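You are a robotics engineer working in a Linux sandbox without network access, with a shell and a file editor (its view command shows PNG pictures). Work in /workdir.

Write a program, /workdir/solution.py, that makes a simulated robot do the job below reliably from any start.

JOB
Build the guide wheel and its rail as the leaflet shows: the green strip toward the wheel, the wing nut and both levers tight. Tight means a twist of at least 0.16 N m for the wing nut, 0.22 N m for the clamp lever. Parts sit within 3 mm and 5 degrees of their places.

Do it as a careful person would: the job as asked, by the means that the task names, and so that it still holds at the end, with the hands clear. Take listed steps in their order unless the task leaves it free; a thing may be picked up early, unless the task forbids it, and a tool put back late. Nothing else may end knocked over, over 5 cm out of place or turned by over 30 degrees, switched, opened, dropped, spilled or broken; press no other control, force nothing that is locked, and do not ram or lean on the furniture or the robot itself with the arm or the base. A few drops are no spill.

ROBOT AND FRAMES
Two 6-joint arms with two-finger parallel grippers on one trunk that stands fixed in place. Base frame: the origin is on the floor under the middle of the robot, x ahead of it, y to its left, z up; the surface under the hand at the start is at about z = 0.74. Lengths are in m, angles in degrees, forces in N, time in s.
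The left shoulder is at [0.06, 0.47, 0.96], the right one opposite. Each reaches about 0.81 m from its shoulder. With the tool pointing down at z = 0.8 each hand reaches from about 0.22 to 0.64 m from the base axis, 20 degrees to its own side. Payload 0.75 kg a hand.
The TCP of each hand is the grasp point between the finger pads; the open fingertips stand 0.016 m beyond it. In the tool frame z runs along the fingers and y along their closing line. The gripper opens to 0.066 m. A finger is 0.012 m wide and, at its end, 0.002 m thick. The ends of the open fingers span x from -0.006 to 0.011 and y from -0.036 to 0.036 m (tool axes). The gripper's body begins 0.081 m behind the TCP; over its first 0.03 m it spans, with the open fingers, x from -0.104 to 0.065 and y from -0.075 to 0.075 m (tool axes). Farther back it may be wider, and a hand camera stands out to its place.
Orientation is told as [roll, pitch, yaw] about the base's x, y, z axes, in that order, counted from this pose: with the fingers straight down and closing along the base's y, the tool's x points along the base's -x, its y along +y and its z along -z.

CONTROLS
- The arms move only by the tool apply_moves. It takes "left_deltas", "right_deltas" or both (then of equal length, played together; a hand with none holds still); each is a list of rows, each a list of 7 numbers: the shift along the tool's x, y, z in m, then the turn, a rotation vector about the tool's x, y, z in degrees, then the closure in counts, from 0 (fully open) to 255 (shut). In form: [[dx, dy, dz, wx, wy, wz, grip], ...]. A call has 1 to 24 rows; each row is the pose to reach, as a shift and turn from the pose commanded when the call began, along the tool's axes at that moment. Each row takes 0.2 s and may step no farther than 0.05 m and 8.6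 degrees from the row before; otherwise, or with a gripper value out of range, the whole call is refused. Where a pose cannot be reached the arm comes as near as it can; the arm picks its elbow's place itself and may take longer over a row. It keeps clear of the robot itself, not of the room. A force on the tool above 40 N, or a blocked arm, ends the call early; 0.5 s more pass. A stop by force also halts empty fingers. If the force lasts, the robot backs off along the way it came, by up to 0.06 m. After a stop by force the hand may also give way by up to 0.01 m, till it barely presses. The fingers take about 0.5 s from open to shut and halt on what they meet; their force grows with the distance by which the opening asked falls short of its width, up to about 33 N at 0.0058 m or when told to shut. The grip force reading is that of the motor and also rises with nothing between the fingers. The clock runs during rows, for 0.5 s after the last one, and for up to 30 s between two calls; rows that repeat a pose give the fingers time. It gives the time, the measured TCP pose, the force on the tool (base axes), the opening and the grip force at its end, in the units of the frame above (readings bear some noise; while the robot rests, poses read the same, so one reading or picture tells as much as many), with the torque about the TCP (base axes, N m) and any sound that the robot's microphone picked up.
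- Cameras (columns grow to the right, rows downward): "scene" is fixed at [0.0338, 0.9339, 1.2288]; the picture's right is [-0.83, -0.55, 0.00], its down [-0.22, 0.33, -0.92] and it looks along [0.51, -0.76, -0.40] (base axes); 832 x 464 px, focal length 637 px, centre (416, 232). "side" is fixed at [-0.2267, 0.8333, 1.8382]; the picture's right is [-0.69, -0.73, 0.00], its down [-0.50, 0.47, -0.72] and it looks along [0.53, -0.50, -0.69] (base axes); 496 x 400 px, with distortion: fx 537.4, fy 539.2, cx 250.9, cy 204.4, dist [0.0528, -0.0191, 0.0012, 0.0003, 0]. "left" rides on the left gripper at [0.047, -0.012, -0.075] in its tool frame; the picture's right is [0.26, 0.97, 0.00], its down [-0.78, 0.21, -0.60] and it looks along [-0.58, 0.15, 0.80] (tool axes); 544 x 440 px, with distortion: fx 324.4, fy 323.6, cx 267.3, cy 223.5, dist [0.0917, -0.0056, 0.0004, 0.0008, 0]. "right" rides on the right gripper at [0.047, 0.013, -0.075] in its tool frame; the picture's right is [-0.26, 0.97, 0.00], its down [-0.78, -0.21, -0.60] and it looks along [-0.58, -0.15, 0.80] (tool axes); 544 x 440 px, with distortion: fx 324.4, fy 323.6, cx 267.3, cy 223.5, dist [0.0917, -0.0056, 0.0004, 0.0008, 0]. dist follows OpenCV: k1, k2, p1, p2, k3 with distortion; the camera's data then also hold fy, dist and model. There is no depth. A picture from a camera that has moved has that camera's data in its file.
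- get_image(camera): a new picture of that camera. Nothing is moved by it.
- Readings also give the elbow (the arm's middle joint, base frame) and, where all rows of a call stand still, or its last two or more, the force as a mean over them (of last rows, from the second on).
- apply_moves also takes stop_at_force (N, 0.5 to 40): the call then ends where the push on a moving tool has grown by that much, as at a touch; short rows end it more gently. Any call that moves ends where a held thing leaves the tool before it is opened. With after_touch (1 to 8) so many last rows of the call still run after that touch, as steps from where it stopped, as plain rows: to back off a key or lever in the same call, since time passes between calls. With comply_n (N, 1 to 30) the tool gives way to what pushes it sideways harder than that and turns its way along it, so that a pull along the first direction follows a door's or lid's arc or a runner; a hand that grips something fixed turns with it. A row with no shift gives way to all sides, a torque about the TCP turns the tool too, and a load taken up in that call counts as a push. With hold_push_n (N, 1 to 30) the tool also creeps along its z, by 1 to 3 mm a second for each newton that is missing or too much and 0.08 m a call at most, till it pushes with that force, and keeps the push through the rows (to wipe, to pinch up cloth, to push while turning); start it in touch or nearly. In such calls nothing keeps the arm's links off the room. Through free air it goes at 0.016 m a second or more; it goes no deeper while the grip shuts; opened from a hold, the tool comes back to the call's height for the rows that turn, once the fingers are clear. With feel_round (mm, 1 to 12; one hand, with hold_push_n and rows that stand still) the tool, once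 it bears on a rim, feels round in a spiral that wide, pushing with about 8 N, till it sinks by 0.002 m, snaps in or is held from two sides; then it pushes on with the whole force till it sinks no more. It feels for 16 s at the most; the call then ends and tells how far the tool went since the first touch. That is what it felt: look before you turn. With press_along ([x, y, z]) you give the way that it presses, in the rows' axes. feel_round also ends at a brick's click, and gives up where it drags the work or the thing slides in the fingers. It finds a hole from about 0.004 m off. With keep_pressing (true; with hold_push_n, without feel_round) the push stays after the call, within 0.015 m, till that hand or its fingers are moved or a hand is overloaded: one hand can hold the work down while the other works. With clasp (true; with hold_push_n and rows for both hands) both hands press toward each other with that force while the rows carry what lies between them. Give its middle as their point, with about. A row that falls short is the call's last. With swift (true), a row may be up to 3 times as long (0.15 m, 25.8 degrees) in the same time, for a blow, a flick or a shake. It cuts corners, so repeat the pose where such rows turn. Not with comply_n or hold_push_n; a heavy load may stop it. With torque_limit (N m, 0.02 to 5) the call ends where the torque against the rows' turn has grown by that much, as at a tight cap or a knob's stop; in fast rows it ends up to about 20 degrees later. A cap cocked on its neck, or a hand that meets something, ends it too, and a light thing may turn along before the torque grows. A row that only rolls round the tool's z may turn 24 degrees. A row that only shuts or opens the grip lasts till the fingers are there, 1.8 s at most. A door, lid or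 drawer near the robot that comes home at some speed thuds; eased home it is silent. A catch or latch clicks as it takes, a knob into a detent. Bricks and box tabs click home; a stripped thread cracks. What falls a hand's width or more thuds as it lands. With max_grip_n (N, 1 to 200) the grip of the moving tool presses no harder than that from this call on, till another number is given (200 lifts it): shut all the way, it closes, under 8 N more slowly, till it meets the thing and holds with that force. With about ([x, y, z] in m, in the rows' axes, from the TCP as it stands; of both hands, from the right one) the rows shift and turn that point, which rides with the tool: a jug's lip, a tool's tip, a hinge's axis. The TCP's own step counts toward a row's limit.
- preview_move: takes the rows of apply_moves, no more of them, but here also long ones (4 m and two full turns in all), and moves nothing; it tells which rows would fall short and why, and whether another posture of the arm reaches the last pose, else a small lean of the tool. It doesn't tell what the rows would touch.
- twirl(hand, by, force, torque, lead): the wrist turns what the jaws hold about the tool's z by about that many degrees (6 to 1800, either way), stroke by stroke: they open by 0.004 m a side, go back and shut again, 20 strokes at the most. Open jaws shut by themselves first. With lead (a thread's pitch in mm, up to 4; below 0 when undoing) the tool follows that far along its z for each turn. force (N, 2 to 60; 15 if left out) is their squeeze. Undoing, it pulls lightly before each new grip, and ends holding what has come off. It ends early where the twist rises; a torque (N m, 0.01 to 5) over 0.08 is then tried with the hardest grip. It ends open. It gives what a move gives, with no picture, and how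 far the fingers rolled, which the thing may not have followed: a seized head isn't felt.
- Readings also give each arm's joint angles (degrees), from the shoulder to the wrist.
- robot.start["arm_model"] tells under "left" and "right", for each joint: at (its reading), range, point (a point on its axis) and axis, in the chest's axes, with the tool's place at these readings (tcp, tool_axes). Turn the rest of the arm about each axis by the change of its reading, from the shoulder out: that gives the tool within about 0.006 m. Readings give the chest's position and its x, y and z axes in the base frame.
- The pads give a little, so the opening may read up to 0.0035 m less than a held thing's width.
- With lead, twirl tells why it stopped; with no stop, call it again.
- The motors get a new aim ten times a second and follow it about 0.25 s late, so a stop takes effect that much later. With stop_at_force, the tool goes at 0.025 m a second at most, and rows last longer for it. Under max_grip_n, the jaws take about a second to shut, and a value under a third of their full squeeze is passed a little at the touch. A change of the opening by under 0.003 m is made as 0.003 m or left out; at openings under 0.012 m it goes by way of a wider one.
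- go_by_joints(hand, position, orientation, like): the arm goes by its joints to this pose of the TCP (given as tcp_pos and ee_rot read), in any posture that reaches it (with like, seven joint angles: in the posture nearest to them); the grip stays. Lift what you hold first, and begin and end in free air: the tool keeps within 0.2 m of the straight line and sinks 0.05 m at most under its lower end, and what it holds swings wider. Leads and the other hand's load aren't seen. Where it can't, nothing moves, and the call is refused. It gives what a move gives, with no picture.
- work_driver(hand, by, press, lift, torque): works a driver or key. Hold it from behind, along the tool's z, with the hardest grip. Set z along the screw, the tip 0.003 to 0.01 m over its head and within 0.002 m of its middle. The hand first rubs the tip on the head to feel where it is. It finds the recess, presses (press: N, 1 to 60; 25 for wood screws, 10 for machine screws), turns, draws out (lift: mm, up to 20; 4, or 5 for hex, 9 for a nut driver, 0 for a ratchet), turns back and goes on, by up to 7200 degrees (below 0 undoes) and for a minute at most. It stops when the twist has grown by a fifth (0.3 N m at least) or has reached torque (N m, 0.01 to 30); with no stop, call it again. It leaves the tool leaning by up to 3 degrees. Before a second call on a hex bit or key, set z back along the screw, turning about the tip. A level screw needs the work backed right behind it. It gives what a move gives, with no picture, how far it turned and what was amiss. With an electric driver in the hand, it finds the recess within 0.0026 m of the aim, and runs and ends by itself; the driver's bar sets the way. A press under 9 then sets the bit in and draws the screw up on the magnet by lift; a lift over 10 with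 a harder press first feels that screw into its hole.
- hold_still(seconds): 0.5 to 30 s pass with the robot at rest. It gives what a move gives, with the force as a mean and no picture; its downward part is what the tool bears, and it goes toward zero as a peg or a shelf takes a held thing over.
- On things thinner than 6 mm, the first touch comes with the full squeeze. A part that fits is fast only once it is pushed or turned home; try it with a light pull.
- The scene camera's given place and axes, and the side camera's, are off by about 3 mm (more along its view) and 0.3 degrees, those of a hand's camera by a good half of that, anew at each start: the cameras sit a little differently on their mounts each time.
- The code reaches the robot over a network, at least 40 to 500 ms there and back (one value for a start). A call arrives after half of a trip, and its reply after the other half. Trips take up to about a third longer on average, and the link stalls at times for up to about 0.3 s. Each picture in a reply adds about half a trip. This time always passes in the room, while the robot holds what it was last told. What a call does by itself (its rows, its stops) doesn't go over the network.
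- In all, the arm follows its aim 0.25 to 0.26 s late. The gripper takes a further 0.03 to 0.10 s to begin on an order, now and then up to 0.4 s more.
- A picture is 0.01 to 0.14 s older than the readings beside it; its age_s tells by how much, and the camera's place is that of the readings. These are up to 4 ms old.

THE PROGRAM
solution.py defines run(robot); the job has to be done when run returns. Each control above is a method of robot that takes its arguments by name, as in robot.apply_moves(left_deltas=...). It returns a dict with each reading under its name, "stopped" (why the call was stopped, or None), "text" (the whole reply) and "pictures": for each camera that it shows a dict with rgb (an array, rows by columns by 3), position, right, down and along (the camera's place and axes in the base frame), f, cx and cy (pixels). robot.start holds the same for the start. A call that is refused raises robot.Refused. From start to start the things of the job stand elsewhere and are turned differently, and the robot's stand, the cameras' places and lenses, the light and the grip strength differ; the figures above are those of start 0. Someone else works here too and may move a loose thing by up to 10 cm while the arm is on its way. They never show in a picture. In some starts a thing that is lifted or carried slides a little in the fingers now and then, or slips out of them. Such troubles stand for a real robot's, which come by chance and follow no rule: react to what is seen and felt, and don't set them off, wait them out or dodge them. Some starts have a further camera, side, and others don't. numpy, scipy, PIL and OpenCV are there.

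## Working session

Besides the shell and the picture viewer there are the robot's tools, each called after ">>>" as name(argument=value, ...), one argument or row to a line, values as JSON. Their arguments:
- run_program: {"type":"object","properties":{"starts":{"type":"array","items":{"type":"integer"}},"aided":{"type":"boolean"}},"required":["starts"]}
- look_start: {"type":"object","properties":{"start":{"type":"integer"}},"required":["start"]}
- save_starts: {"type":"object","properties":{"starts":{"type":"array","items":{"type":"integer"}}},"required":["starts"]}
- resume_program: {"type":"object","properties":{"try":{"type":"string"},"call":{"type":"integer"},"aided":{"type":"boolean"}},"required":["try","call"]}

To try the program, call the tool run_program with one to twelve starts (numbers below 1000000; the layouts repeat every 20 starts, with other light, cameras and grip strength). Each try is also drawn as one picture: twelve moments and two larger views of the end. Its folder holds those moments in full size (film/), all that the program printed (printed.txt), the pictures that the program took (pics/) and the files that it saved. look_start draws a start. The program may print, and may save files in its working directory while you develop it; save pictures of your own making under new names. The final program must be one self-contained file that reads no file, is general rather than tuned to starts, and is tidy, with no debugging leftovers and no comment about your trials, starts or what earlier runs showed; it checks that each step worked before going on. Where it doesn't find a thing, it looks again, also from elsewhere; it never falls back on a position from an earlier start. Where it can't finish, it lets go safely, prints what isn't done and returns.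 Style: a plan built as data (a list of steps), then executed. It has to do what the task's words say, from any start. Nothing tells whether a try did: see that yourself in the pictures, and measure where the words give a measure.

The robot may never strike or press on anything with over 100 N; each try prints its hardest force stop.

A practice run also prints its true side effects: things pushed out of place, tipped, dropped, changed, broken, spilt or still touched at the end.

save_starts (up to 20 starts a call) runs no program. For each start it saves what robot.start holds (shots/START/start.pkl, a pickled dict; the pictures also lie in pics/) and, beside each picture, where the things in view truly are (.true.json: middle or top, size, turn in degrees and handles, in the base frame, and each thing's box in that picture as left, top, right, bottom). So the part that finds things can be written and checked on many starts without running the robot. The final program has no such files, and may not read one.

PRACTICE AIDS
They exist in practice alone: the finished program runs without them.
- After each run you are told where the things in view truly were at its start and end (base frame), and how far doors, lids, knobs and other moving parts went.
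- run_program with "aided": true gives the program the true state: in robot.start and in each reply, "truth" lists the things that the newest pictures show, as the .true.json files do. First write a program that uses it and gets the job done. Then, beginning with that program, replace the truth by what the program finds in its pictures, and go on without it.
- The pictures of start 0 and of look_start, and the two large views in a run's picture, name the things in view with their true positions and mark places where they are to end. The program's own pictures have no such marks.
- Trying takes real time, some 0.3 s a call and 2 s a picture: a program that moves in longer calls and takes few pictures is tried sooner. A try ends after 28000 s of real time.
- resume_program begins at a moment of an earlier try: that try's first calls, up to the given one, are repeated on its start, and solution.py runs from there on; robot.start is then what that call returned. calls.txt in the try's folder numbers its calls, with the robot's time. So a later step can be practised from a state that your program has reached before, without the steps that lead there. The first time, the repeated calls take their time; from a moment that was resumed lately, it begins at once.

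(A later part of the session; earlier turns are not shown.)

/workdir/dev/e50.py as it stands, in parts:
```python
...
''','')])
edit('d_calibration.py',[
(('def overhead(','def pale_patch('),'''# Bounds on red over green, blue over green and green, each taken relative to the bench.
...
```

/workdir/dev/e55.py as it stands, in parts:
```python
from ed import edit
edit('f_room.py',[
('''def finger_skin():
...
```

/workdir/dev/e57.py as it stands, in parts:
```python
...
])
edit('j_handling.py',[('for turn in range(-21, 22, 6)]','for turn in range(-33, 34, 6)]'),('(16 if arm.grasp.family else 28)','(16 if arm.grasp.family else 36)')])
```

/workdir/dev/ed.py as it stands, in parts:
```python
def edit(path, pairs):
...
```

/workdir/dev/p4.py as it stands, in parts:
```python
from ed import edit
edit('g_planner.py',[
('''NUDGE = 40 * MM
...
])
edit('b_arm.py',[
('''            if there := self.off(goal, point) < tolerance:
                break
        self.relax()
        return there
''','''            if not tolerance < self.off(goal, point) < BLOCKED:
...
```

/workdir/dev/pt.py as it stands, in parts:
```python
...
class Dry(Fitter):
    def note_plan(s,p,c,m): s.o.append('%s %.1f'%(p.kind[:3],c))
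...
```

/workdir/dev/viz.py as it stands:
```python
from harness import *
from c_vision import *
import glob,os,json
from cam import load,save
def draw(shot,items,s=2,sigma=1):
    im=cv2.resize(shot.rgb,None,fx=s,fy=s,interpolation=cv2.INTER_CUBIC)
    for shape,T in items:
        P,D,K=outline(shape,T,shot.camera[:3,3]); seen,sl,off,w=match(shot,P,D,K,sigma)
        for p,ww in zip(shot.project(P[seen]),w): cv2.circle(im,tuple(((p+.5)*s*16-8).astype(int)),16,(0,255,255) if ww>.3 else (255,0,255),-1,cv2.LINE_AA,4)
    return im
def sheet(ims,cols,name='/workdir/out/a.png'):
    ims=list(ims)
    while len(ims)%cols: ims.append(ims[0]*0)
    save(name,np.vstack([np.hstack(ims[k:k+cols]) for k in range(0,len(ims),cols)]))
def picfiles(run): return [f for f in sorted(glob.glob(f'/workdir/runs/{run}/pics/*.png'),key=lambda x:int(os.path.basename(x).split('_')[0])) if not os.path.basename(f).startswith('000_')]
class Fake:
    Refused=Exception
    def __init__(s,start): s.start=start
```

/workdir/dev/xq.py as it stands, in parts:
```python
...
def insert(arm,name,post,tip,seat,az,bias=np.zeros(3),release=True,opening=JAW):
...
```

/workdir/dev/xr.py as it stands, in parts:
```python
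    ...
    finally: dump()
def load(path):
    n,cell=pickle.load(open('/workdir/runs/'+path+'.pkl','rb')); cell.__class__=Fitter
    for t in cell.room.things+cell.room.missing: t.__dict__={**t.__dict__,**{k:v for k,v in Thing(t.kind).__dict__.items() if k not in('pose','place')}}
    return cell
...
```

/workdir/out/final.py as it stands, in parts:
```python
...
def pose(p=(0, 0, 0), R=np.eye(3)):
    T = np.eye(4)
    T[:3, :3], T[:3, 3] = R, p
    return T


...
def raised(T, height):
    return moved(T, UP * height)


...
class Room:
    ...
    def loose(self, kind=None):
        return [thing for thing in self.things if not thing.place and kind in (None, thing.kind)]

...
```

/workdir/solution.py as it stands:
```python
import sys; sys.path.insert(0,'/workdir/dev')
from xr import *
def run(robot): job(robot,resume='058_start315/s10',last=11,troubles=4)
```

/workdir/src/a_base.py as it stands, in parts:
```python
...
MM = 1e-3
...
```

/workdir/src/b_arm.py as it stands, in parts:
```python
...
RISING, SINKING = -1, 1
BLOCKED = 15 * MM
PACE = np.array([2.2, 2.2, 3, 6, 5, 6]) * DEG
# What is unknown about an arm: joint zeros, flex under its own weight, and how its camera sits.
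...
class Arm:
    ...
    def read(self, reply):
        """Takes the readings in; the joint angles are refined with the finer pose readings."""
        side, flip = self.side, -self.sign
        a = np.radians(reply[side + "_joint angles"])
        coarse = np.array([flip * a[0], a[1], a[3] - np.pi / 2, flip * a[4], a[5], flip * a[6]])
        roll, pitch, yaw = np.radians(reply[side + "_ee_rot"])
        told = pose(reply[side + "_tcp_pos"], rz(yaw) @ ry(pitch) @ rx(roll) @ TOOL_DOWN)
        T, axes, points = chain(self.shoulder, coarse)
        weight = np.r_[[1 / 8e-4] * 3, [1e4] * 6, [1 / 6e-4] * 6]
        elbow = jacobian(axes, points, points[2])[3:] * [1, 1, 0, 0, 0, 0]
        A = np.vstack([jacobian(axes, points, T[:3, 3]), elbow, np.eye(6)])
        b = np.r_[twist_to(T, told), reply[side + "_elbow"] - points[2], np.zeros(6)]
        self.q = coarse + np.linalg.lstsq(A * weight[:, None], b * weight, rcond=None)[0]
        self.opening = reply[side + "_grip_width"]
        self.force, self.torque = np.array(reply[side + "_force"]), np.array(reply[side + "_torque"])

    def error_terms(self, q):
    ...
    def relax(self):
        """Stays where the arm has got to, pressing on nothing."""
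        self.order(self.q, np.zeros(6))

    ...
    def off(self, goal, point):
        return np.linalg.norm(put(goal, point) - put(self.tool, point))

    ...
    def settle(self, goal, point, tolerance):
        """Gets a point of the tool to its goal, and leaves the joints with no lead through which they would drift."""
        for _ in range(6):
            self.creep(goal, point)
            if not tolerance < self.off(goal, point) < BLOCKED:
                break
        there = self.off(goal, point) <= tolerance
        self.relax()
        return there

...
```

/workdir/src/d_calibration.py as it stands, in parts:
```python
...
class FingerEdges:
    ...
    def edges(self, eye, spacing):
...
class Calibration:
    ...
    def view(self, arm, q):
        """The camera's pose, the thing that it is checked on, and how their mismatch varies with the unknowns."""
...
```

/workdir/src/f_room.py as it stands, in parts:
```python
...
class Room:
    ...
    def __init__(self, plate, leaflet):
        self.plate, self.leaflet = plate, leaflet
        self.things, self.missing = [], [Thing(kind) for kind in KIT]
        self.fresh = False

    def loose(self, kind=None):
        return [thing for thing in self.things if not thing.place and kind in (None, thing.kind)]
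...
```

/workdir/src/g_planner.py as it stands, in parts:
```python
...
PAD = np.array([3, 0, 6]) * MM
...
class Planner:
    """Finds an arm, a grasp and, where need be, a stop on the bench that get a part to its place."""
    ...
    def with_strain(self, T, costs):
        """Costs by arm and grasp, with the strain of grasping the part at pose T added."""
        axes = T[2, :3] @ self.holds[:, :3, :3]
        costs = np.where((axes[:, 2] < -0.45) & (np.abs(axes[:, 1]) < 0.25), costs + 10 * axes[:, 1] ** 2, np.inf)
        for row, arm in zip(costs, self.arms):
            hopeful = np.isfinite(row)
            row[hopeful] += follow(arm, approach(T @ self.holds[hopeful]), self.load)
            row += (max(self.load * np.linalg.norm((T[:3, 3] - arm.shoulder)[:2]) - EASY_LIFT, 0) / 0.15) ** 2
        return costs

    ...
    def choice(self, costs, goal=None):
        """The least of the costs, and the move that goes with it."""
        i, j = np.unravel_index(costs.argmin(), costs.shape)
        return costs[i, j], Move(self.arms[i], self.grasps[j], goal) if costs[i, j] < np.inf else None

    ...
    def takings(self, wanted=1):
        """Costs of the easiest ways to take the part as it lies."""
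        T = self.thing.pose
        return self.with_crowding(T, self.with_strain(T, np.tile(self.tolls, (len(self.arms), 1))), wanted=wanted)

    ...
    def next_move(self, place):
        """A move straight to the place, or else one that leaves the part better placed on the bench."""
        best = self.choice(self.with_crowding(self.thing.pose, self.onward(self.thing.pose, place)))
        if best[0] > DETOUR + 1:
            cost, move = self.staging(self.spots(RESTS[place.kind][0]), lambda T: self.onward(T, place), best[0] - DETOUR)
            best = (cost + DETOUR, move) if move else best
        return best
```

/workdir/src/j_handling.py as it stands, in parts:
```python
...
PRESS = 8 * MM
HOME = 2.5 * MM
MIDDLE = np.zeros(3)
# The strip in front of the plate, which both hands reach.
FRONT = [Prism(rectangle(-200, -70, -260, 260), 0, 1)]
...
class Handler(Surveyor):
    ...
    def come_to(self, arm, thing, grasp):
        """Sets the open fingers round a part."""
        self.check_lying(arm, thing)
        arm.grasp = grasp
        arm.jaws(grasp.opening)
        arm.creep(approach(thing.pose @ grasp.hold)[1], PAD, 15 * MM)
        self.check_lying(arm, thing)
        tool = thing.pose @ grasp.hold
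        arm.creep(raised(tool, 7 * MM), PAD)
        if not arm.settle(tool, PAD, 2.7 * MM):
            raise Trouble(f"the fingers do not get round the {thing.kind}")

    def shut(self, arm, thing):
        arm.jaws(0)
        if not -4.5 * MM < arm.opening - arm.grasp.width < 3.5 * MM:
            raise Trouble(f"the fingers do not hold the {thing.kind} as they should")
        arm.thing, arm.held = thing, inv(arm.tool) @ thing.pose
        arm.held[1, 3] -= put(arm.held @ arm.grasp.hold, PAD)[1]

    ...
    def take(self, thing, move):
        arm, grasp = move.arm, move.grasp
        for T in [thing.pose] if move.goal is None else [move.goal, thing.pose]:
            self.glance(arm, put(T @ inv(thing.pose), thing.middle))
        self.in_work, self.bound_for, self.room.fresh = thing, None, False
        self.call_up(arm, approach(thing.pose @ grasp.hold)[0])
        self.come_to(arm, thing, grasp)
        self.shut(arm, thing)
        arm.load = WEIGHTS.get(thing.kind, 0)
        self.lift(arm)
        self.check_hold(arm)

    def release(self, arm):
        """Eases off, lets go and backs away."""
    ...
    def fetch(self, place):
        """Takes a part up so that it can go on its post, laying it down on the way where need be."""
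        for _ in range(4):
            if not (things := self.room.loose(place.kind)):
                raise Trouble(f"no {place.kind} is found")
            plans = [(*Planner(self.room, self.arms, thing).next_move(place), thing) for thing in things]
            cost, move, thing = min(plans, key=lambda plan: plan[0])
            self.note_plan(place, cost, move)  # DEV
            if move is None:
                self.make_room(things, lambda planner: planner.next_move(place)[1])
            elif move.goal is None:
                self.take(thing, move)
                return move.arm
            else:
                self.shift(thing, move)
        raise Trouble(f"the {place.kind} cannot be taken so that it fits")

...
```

```bash
cd /workdir/dev && cat > p5.py <<'EOF'
from ed import edit
edit('b_arm.py',[
('''            if not tolerance < self.off(goal, point) < BLOCKED:
                break
        there = self.off(goal, point) <= tolerance
        self.relax()
''','''            if there := self.off(goal, point) < tolerance:
                break
        self.relax()
'''),
('''BLOCKED = 15 * MM
''',''),
('''        self.force, self.torque = np.array(reply[side + "_force"]), np.array(reply[side + "_torque"])
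''','''        self.torque = np.array(reply[side + "_torque"])
        self.force = np.array(reply[side + "_force"])  # DEV
'''),
])
edit('f_room.py',[
('''        self.fresh = False
''','''        self.fresh = False
        self.misses = []
'''),
])
edit('g_planner.py',[
('''        """Costs by arm and grasp, with the strain of grasping the part at pose T added."""
        axes = T[2, :3] @ self.holds[:, :3, :3]
''','''        """Costs by arm and grasp, with the strain of grasping the part at pose T and a toll for earlier misses added."""
        axes = T[2, :3] @ self.holds[:, :3, :3]
        for miss in self.room.misses:
            costs = costs + 6 * (np.abs(T @ self.holds - miss) < [0.2, 0.2, 0.2, 15 * MM]).all((1, 2))
'''),
])
edit('j_handling.py',[
('''HOME = 2.5 * MM
''','''HOME = 2.5 * MM
BLOCKED = 15 * MM
'''),
('''        if not arm.settle(tool, PAD, 2.7 * MM):''','''        if arm.off(raised(tool, 7 * MM), PAD) > BLOCKED or not arm.settle(tool, PAD, 2.7 * MM):'''),
('''        self.come_to(arm, thing, grasp)
        self.shut(arm, thing)
''','''        try:
            self.come_to(arm, thing, grasp)
            self.shut(arm, thing)
        except Trouble:
            self.room.misses.append(thing.pose @ grasp.hold)
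            raise
'''),
('''            cost, move, thing = min(plans, key=lambda plan: plan[0])
            self.note_plan(place, cost, move)  # DEV
''','''            _, move, thing = min(plans, key=lambda plan: plan[0])
            self.note_plan(place, _, move)  # DEV
'''),
])
edit('/workdir/dev/xr.py',[('''def load(path):
    n,cell=pickle.load(open('/workdir/runs/'+path+'.pkl','rb')); cell.__class__=Fitter
''','''def load(path):
    n,cell=pickle.load(open('/workdir/runs/'+path+'.pkl','rb')); cell.__class__=Fitter; cell.room.__dict__.setdefault('misses',[])
''')])
EOF
python3 p5.py; cat ../src/c_vision.py; cat build.py
```

```text
from b_arm import *  # DEV


# ---------------------------------------------------------------- pictures and edge models

# Points of one finger in tool axes, y counted from its inner face: tip corners, inner edge, outer edge.
FINGER = np.array([[8.8, 0, 15.9], [-1.0, -0.2, 15.6], [-24.3, 6.2, -50], [8.8, 1.5, 15.9], [17.8, 22.4, -30]]) * MM
KNUCKLE = np.array([[19, 60, -60], [-28, 60, -60], [-28, 7, -60], [25, 28, -42]]) * MM
# Colour keys of edges. The last two tell a part from its surroundings only, not from itself.
RED, DARK, ANY, SCARLET, BLUE = (1, 0, 0), (-0.4, -0.4, -0.4), (0, 0, 0), (0.8, -0.8, 0), (0, -1.1, 0.85)


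class Shot:
    """A picture with its camera's pose and lens, and the pixels that the fingers hide."""

    def __init__(self, picture, camera=None):
        self.rgb = np.ascontiguousarray(picture["rgb"])
        self.image = cv2.GaussianBlur(self.rgb.astype(np.float32), (0, 0), 0.7)
        self.hidden = np.zeros(self.rgb.shape[:2], np.uint8)
        self.focal = np.array([picture["f"], picture.get("fy", picture["f"])], float)
        self.centre = np.array([picture["cx"], picture["cy"]], float)
        self.lens = np.array(picture.get("dist", np.zeros(5)), float)
        if camera is None:
            u, _, v = np.linalg.svd(np.array([picture["right"], picture["down"], picture["along"]], float).T)
            camera = pose(picture["position"], u @ v)
        self.camera = camera

    def project(self, points):
        """Pixels of points; those behind the camera or far aside land outside the picture."""
        local = put(inv(self.camera), points)
        xy = local[..., :2] / np.maximum(local[..., 2:], 1e-4)
        xy /= np.maximum(np.linalg.norm(xy, axis=-1, keepdims=True) / 2.5, 1)
        x, y, r = xy[..., 0], xy[..., 1], (xy ** 2).sum(-1)
        k1, k2, p1, p2, k3 = self.lens
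        bent = np.stack([2 * p1 * x * y + p2 * (r + 2 * x * x), p1 * (r + 2 * y * y) + 2 * p2 * x * y], -1)
        return (xy * (1 + r * (k1 + r * (k2 + r * k3)))[..., None] + bent) * self.focal + self.centre

    def hide_fingers(self, tool, opening):
        for side in (1, -1):
            corners = (np.vstack([FINGER, KNUCKLE]) + [0, opening / 2, 0]) * [1, side, 1]
            steps = np.linspace(0, 1, 12)[:, None, None, None]
            pixels = self.project(put(tool, corners * steps + corners[:, None] * (1 - steps)))
            cv2.fillConvexPoly(self.hidden, cv2.convexHull(pixels.reshape(-1, 2).round().astype(np.int32)), 1)
        self.hidden = cv2.dilate(self.hidden, np.ones((7, 7), np.uint8))

    def colours(self, pixels):
        """Colours at a two-dimensional array of pixels, and which of them are in view."""
        u, v = pixels[..., 0].astype(np.float32), pixels[..., 1].astype(np.float32)
        return (cv2.remap(self.image, u, v, cv2.INTER_LINEAR, borderMode=cv2.BORDER_REPLICATE),
                cv2.remap(self.hidden, u, v, cv2.INTER_NEAREST, borderValue=1) == 0)

    def edges_near(self, pixels, normals, keys, sigma):
        """Offsets along the normals to the places where the key colours fall off, and how clear they are."""
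        span = np.ceil(3 * sigma.max()) + 2
        steps = np.arange(-span, span + 0.1, 0.5)
        lines = pixels[:, None] + steps[:, None] * normals[:, None]
        aside = 1.5 * normals[:, None, ::-1] * [1, -1]
        colour, seen = self.colours(lines)
        colour = (colour + self.colours(lines + aside)[0] + self.colours(lines - aside)[0]) / 3
        light = np.clip(colour.mean(1).max(1) / 130, 0.5, 1)[:, None, None]
        change, steps = (colour[:, :-2] - colour[:, 2:]) / light, steps[2:-2]
        fall = np.where(keys.any(1)[:, None], np.einsum("nlc,nc->nl", change, keys), np.linalg.norm(change, axis=-1) - 1)
        before, here, after = fall[:, :-2], fall[:, 1:-1], fall[:, 2:]
        peak = (here >= before) & (here > after) & (here > 1.5) & seen[:, 1:-3] & seen[:, 3:-1]
        merit = peak * here * np.exp(-0.5 * (steps / (1.5 * sigma[:, None])) ** 2)
        best = np.arange(len(pixels)), merit.argmax(1)
        a, b, c = before[best], here[best], after[best]
        offset = steps[best[1]] + 0.25 * (a - c) / np.minimum(a - 2 * b + c, -1e-6)
        found = merit[best] > 0
        return np.where(found, offset, 0), found * np.minimum(b / 8, 1)


def circle(radius, corners=72):
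    a = np.arange(corners) * 2 * np.pi / corners
    return radius * np.c_[np.cos(a), np.sin(a)]


def rectangle(x0, x1, y0, y1):
    return np.array([[x0, y0], [x1, y0], [x1, y1], [x0, y1]], float)


class Prism:
    """A convex outline (mm, anticlockwise) drawn out along z, perhaps with bevelled rims and a bore.

    lines maps the names of the edges worth matching to colour weights that make the prism the brighter side, or to ANY.
    """

    def __init__(self, corners, low, high, lines=None, bore=0, bevel=0, crease=90, at=np.eye(4)):
        self.corners = np.array(corners, float) * MM
        self.low, self.high, self.bore, self.bevel = low * MM, high * MM, bore * MM, bevel * MM
        self.keys = {name: key for names, key in (lines or {}).items() for name in names.split()}
        self.crease, self.at, self.into = crease * DEG, at, inv(at)
        sides = np.roll(self.corners, -1, 0) - self.corners
        self.outward = unit(sides)[:, ::-1] * [1, -1]
        self.ends = np.r_[0, np.cumsum(np.linalg.norm(sides, axis=1))]
        self.hull = put(at, [[x, y, z] for x, y in self.corners for z in (self.low, self.high)])
        self.centre = self.hull.mean(0)
        self.radius = np.linalg.norm(self.hull - self.centre, axis=1).max()
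        self.normals = np.vstack([np.c_[self.outward, np.zeros(len(sides))], UP, -UP])
        self.offsets = np.r_[(self.outward * self.corners).sum(1), self.high, -self.low]

    def distance(self, points):
        """How far points lie outside the prism; below zero inside it."""
        points = put(self.into, points)
        aside = (self.outward @ points[:, :2].T - self.offsets[:-2, None]).max(0)
        if self.bore:
            aside = np.maximum(aside, self.bore - np.hypot(points[:, 0], points[:, 1]))
        beyond = np.maximum(points[:, 2] - self.high, self.low - points[:, 2])
        return np.hypot(np.maximum(aside, 0), np.maximum(beyond, 0)) + np.minimum(np.maximum(aside, beyond), 0)

    def skin(self, spacing):
        """Points on the upper and lower outline."""
        base = self.contour(spacing)[0]
        return put(self.at, np.vstack([np.c_[base, np.full(len(base), z)] for z in (self.low, self.high)]))

    def hides(self, points, eye):
        """Which points are hidden from the eye by this prism."""
        hidden = np.zeros(len(points), bool)
        middle = self.centre - eye
        near = middle @ middle - np.maximum(unit(points - eye) @ middle, 0) ** 2 < self.radius ** 2
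        if near.any():
            points, eye = put(self.into, points[near]), put(self.into, eye)
            rays = eye - points
            rate = self.normals @ rays.T + 1e-12
            reach = (self.offsets[:, None] - 0.2 * MM - self.normals @ points.T) / rate
            enter, leave = np.where(rate < 0, reach, 0).max(0), np.where(rate > 0, reach, 1).min(0)
            radii = [np.hypot(*(points + t[:, None] * rays).T[:2]) for t in (enter, leave)]
            hidden[near] = (enter < leave) & (np.maximum(*radii) > self.bore)
        return hidden

    def contour(self, spacing):
        """Evenly spaced points round the outline, and the outward normals there."""
        count = max(int(self.ends[-1] / spacing), 24)
        way = (np.arange(count) + 0.5) * self.ends[-1] / count
        closed = np.vstack([self.corners, self.corners[:1]])
        points = np.stack([np.interp(way, self.ends, column) for column in closed.T], 1)
        return points, self.outward[np.searchsorted(self.ends, way) - 1]

    def edges(self, eye, spacing):
        """Rows of point, direction (with the prism on its left) and colour key, for the edges that face the eye."""
        eye = put(self.into, eye)
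        contours = [(*self.contour(spacing), ("rim", "crease", "foot"))]
        if "bore" in self.keys and max(eye[2] - self.high, self.low - eye[2]) > 0.2 * np.hypot(*eye[:2]):
            ring = circle(1, max(int(2 * np.pi * self.bore / spacing), 20))
            contours.append((self.bore * ring, -ring, ("bore", "bore", "")))
        found = []
        for (base, outward, names), (cap, up) in itertools.product(contours, ((self.high, 1), (self.low, -1))):
            facing, above = ((eye[:2] - base) * outward).sum(1), up * (eye[2] - cap)
            view, along = np.arctan2(facing, above), up * outward @ [[0, 1, 0], [-1, 0, 0]]
            kinds = ((view + np.pi / 2, (above > 0) & (facing < 0), along),
                     (0 * view + self.crease, (above > 0) & (facing > 0), along),
                     (view - np.pi / 2, (above < 0) & (facing > 0), -along))
            for name, (slope, shown, directions) in zip(names, kinds):
                if name in self.keys and shown.any():
                    inward, down = self.bevel * (1 - np.sin(slope)), self.bevel * (1 - np.cos(slope))
                    points = np.column_stack([base - inward[:, None] * outward, cap - up * down])
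                    found.append((name, points[shown], directions[shown]))
        if "sides" in self.keys:
            front = 1 * (((eye[:2] - self.corners) * self.outward).sum(1) > 0)
            count = max(int((self.high - self.low) / spacing), 3)
            heights = np.linspace(self.low + self.bevel, self.high - self.bevel, 2 * count + 1)[1::2]
            changes = np.roll(front, 1) - front
            for i in np.flatnonzero(changes):
                found.append(("sides", [*self.corners[i], 0] + np.outer(heights, UP), np.tile(changes[i] * UP, (count, 1))))
        return np.vstack([np.zeros((0, 9))] + [
            np.hstack([put(self.at, points), directions @ self.at[:3, :3].T, np.full(points.shape, self.keys[name])])
            for name, points, directions in found])


def outline(shape, T, eye, others=()):
    """Edge points, directions and key colours of a shape at pose T, without what it or other things hide."""
    local = put(inv(T), eye)
    found = []
    for prism in shape:
        rows = prism.edges(local, 0.015 * np.linalg.norm(local))
        blends = (rows[:, None, 6:] == (SCARLET, BLUE)).all(2).any(1, keepdims=True)
        ends, shown = rows[:, :3] + 0.05 * blends * unit(rows[:, :3] - local), np.ones(len(rows), bool)
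        for other in shape:
            if other is not prism:
                shown &= ~other.hides(ends, local)
        found.append(rows[shown])
    rows = np.vstack(found)
    points, shown = put(T, rows[:, :3]), np.ones(len(rows), bool)
    for other_shape, place in others:
        into = inv(place)
        their_points, their_eye = put(into, points), put(into, eye)
        for prism in other_shape:
            shown &= ~prism.hides(their_points, their_eye)
    return points[shown], rows[shown, 3:6] @ T[:3, :3].T, rows[shown, 6:]


def match(shot, points, directions, keys, sigma):
    """For the model points in view: which they are, pixels per metre across the edge, offsets and weights."""
    pixels = shot.project(points)
    seen = np.flatnonzero(shot.colours(pixels[None])[1][0]) if len(points) else []
    if len(seen) == 0:
        return np.zeros(0, int), np.zeros((0, 3)), np.zeros(0), np.zeros(0)
    pixels = pixels[seen]
    slopes = (shot.project(points[seen, None] + 1e-5 * np.eye(3)) - pixels[:, None]) / 1e-5
    normals = unit(np.einsum("nk,nkp->np", directions[seen], slopes))[:, ::-1] * [-1, 1]
    offset, clear = shot.edges_near(pixels, normals, keys[seen], np.full(len(seen), float(sigma)))
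    return seen, np.einsum("np,nkp->nk", normals, slopes), offset, clear / (1 + (offset / sigma) ** 2) ** 2


class Fit:
    """The pose of a shape that matches a picture best, given a guess and its covariance."""

    def __init__(self, shot, shape, guess, covariance, search, others=(), start=None):
        self.pose, prior = guess if start is None else start, np.linalg.inv(covariance)
        for sigma in np.r_[np.geomspace(max(search, 1), 1, 2 + int(2.5 * np.log(max(search, 1)))), 0.8]:
            points, directions, keys = outline(shape, self.pose, shot.camera[:3, 3], others)
            seen, slopes, offset, weight = match(shot, points, directions, keys, sigma)
            J = np.c_[np.cross(points[seen] - self.pose[:3, 3], slopes), slopes]
            weighted = J.T * weight / max(sigma, 1) ** 2
            self.information = weighted @ J
            self.covariance = np.linalg.inv(self.information + prior)
            step = self.covariance @ (weighted @ offset + prior @ twist_to(self.pose, guess))
            self.pose = twisted(self.pose, step)
        self.count, self.support = len(seen), weight.sum()
        self.score = self.support / max(self.count, 12)
"concatenate src into a self-contained file; report unused names"
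import glob,re,ast,sys,collections
out=sys.argv[1] if len(sys.argv)>1 else '/workdir/solution.py'
parts=[]
for f in sorted(glob.glob('/workdir/src/?_*.py')):
    t=''.join(l for l in open(f) if not l.rstrip().endswith('# DEV'))
    parts.append(t.strip('\n'))
text='\n\n\n'.join(parts)+'\n'
open(out,'w').write(text)
tree=ast.parse(text); used=collections.Counter()
for n in ast.walk(tree):
    if isinstance(n,ast.Name) and isinstance(n.ctx,ast.Load): used[n.id]+=1
    if isinstance(n,ast.Attribute) and isinstance(n.ctx,ast.Load): used[n.attr]+=1
for n in ast.walk(tree):
    if isinstance(n,(ast.FunctionDef,ast.ClassDef)) and not used[n.name] and not n.name.startswith('__') and n.name!='run': print('unused def',n.name)
    if isinstance(n,ast.Attribute) and isinstance(n.ctx,ast.Store) and not used[n.attr]: print('unused attr',n.attr,n.lineno)
    if isinstance(n,ast.FunctionDef):
        loads={m.id for m in ast.walk(n) if isinstance(m,ast.Name) and isinstance(m.ctx,ast.Load)}
        for m in ast.walk(n):
            if isinstance(m,ast.Name) and isinstance(m.ctx,ast.Store) and m.id not in loads and m.id!='_': print('unused local',n.name,m.id)
        for a in n.args.args:
            if a.arg not in loads and a.arg!='self': print('unused arg',n.name,a.arg)
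for n in tree.body:
    if isinstance(n,ast.Assign):
        for m in ast.walk(n):
            if isinstance(m,ast.Name) and isinstance(m.ctx,ast.Store) and not used[m.id]: print('unused const',m.id)
print(out,len(text.split('\n')),'lines; longest',max(map(len,text.split('\n'))))
```

```bash
cd /workdir && python3 dev/build.py && sed -n 1,32p solution.py && grep -n "class FingerEdges" -A16 solution.py && python3 - <<'EOF'
import sys; sys.path.insert(0,'/workdir/dev')
from xr import *
cell=load('058_start315/s10'); th=max(cell.room.loose('lever'),key=lambda t:t.pose[0,3])
P=Planner(cell.room,cell.arms,th); c,m=P.choice(P.takings()); print(c)
cell.room.misses.append(th.pose@m.grasp.hold); t=time.time(); c,m=P.choice(P.takings()); print(c,time.time()-t)
t=time.time(); print(P.next_move(LEVERS[0])[0],time.time()-t); cell.room.misses.clear(); t=time.time(); print(P.next_move(LEVERS[0])[0],time.time()-t)
EOF
```

```text
unused arg edges eye
unused arg edges spacing
/workdir/solution.py 2266 lines; longest 129
"""Builds the guide wheel and its rail with two arms, guided by the hand cameras."""
import contextlib
import functools
import itertools
from collections import namedtuple

import cv2
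import numpy as np

MM = 1e-3
DEG = np.pi / 180
UP = np.array([0.0, 0.0, 1.0])
HANDS = ("left", "right")


class Trouble(Exception):
    """A step did not work out."""


class Halt(Trouble):
    """A move was stopped."""


# ---------------------------------------------------------------- poses

def rx(a):
    c, s = np.cos(a), np.sin(a)
    return np.array([[1, 0, 0], [0, c, -s], [0, s, c]])


def ry(a):
    c, s = np.cos(a), np.sin(a)
716:class FingerEdges:
717-    """The edges of both open fingers, in the tool's frame."""
718-
719-    def edges(self, eye, spacing):
720-        found = []
721-        for side in (1, -1):
722-            a, b, inner, c, outer = (FINGER + [0, JAW / 2, 0]) * [1, side, 1]
723-            for start, end, count in ((a, b, 6), (b, inner, 20), ((c + outer) / 2, c, 12)):
724-                points = start + np.outer((np.arange(count) + 0.5) / count, end - start)
725-                found.append(np.c_[points, np.tile([*side * unit(end - start), *DARK], (count, 1))])
726-        return np.vstack(found)
727-
728-
729-# Bounds on red over green, blue over green and green, each taken relative to the bench.
730-COLOURS = {"orange": [(2.05, 0, 0), (9, 0.75, 9)], "red": [(2.05, 0.8, 0), (99, 1.5, 9)],
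731-           "bronze": [(1.15, 0, 0), (2.05, 0.78, 9)], "blue": [(0, 1.17, 0), (1.6, 9, 9)],
732-           "green": [(0, 0, 0), (0.93, 0.9, 9)], "pale": [(1.2, 0.82, 0.95), (1.7, 1.14, 9)],
20.632061765224147
26.63206176522415 1.090571403503418
34.332533919960426 9.028546571731567
28.332533919960415 5.037553787231445
```

```bash
cd /workdir/dev && cat > p6.py <<'EOF'
from ed import edit
edit('g_planner.py',[
('''            costs = costs + 6 * (np.abs(T @ self.holds - miss) < [0.2, 0.2, 0.2, 15 * MM]).all((1, 2))
''','''            if np.linalg.norm((miss - T)[:3, 3]) < 0.1:
                costs = costs + 6 * (np.abs(T @ self.holds - miss) < [0.2, 0.2, 0.2, 15 * MM]).all((1, 2))
''')])
edit('d_calibration.py',[('''    def edges(self, eye, spacing):
''','''    def edges(self, *_):
        """The same rows as a prism gives; they do not depend on the view."""
''')])
EOF
python3 p6.py; cd ..; python3 dev/build.py; python3 -c "import solution; print(len(solution.PLAN))"; grep -n "note\|DEV\|open(\|pickle" solution.py; cp solution.py dev/solution_v1.py
```

```text
/workdir/solution.py 2268 lines; longest 129
20
```

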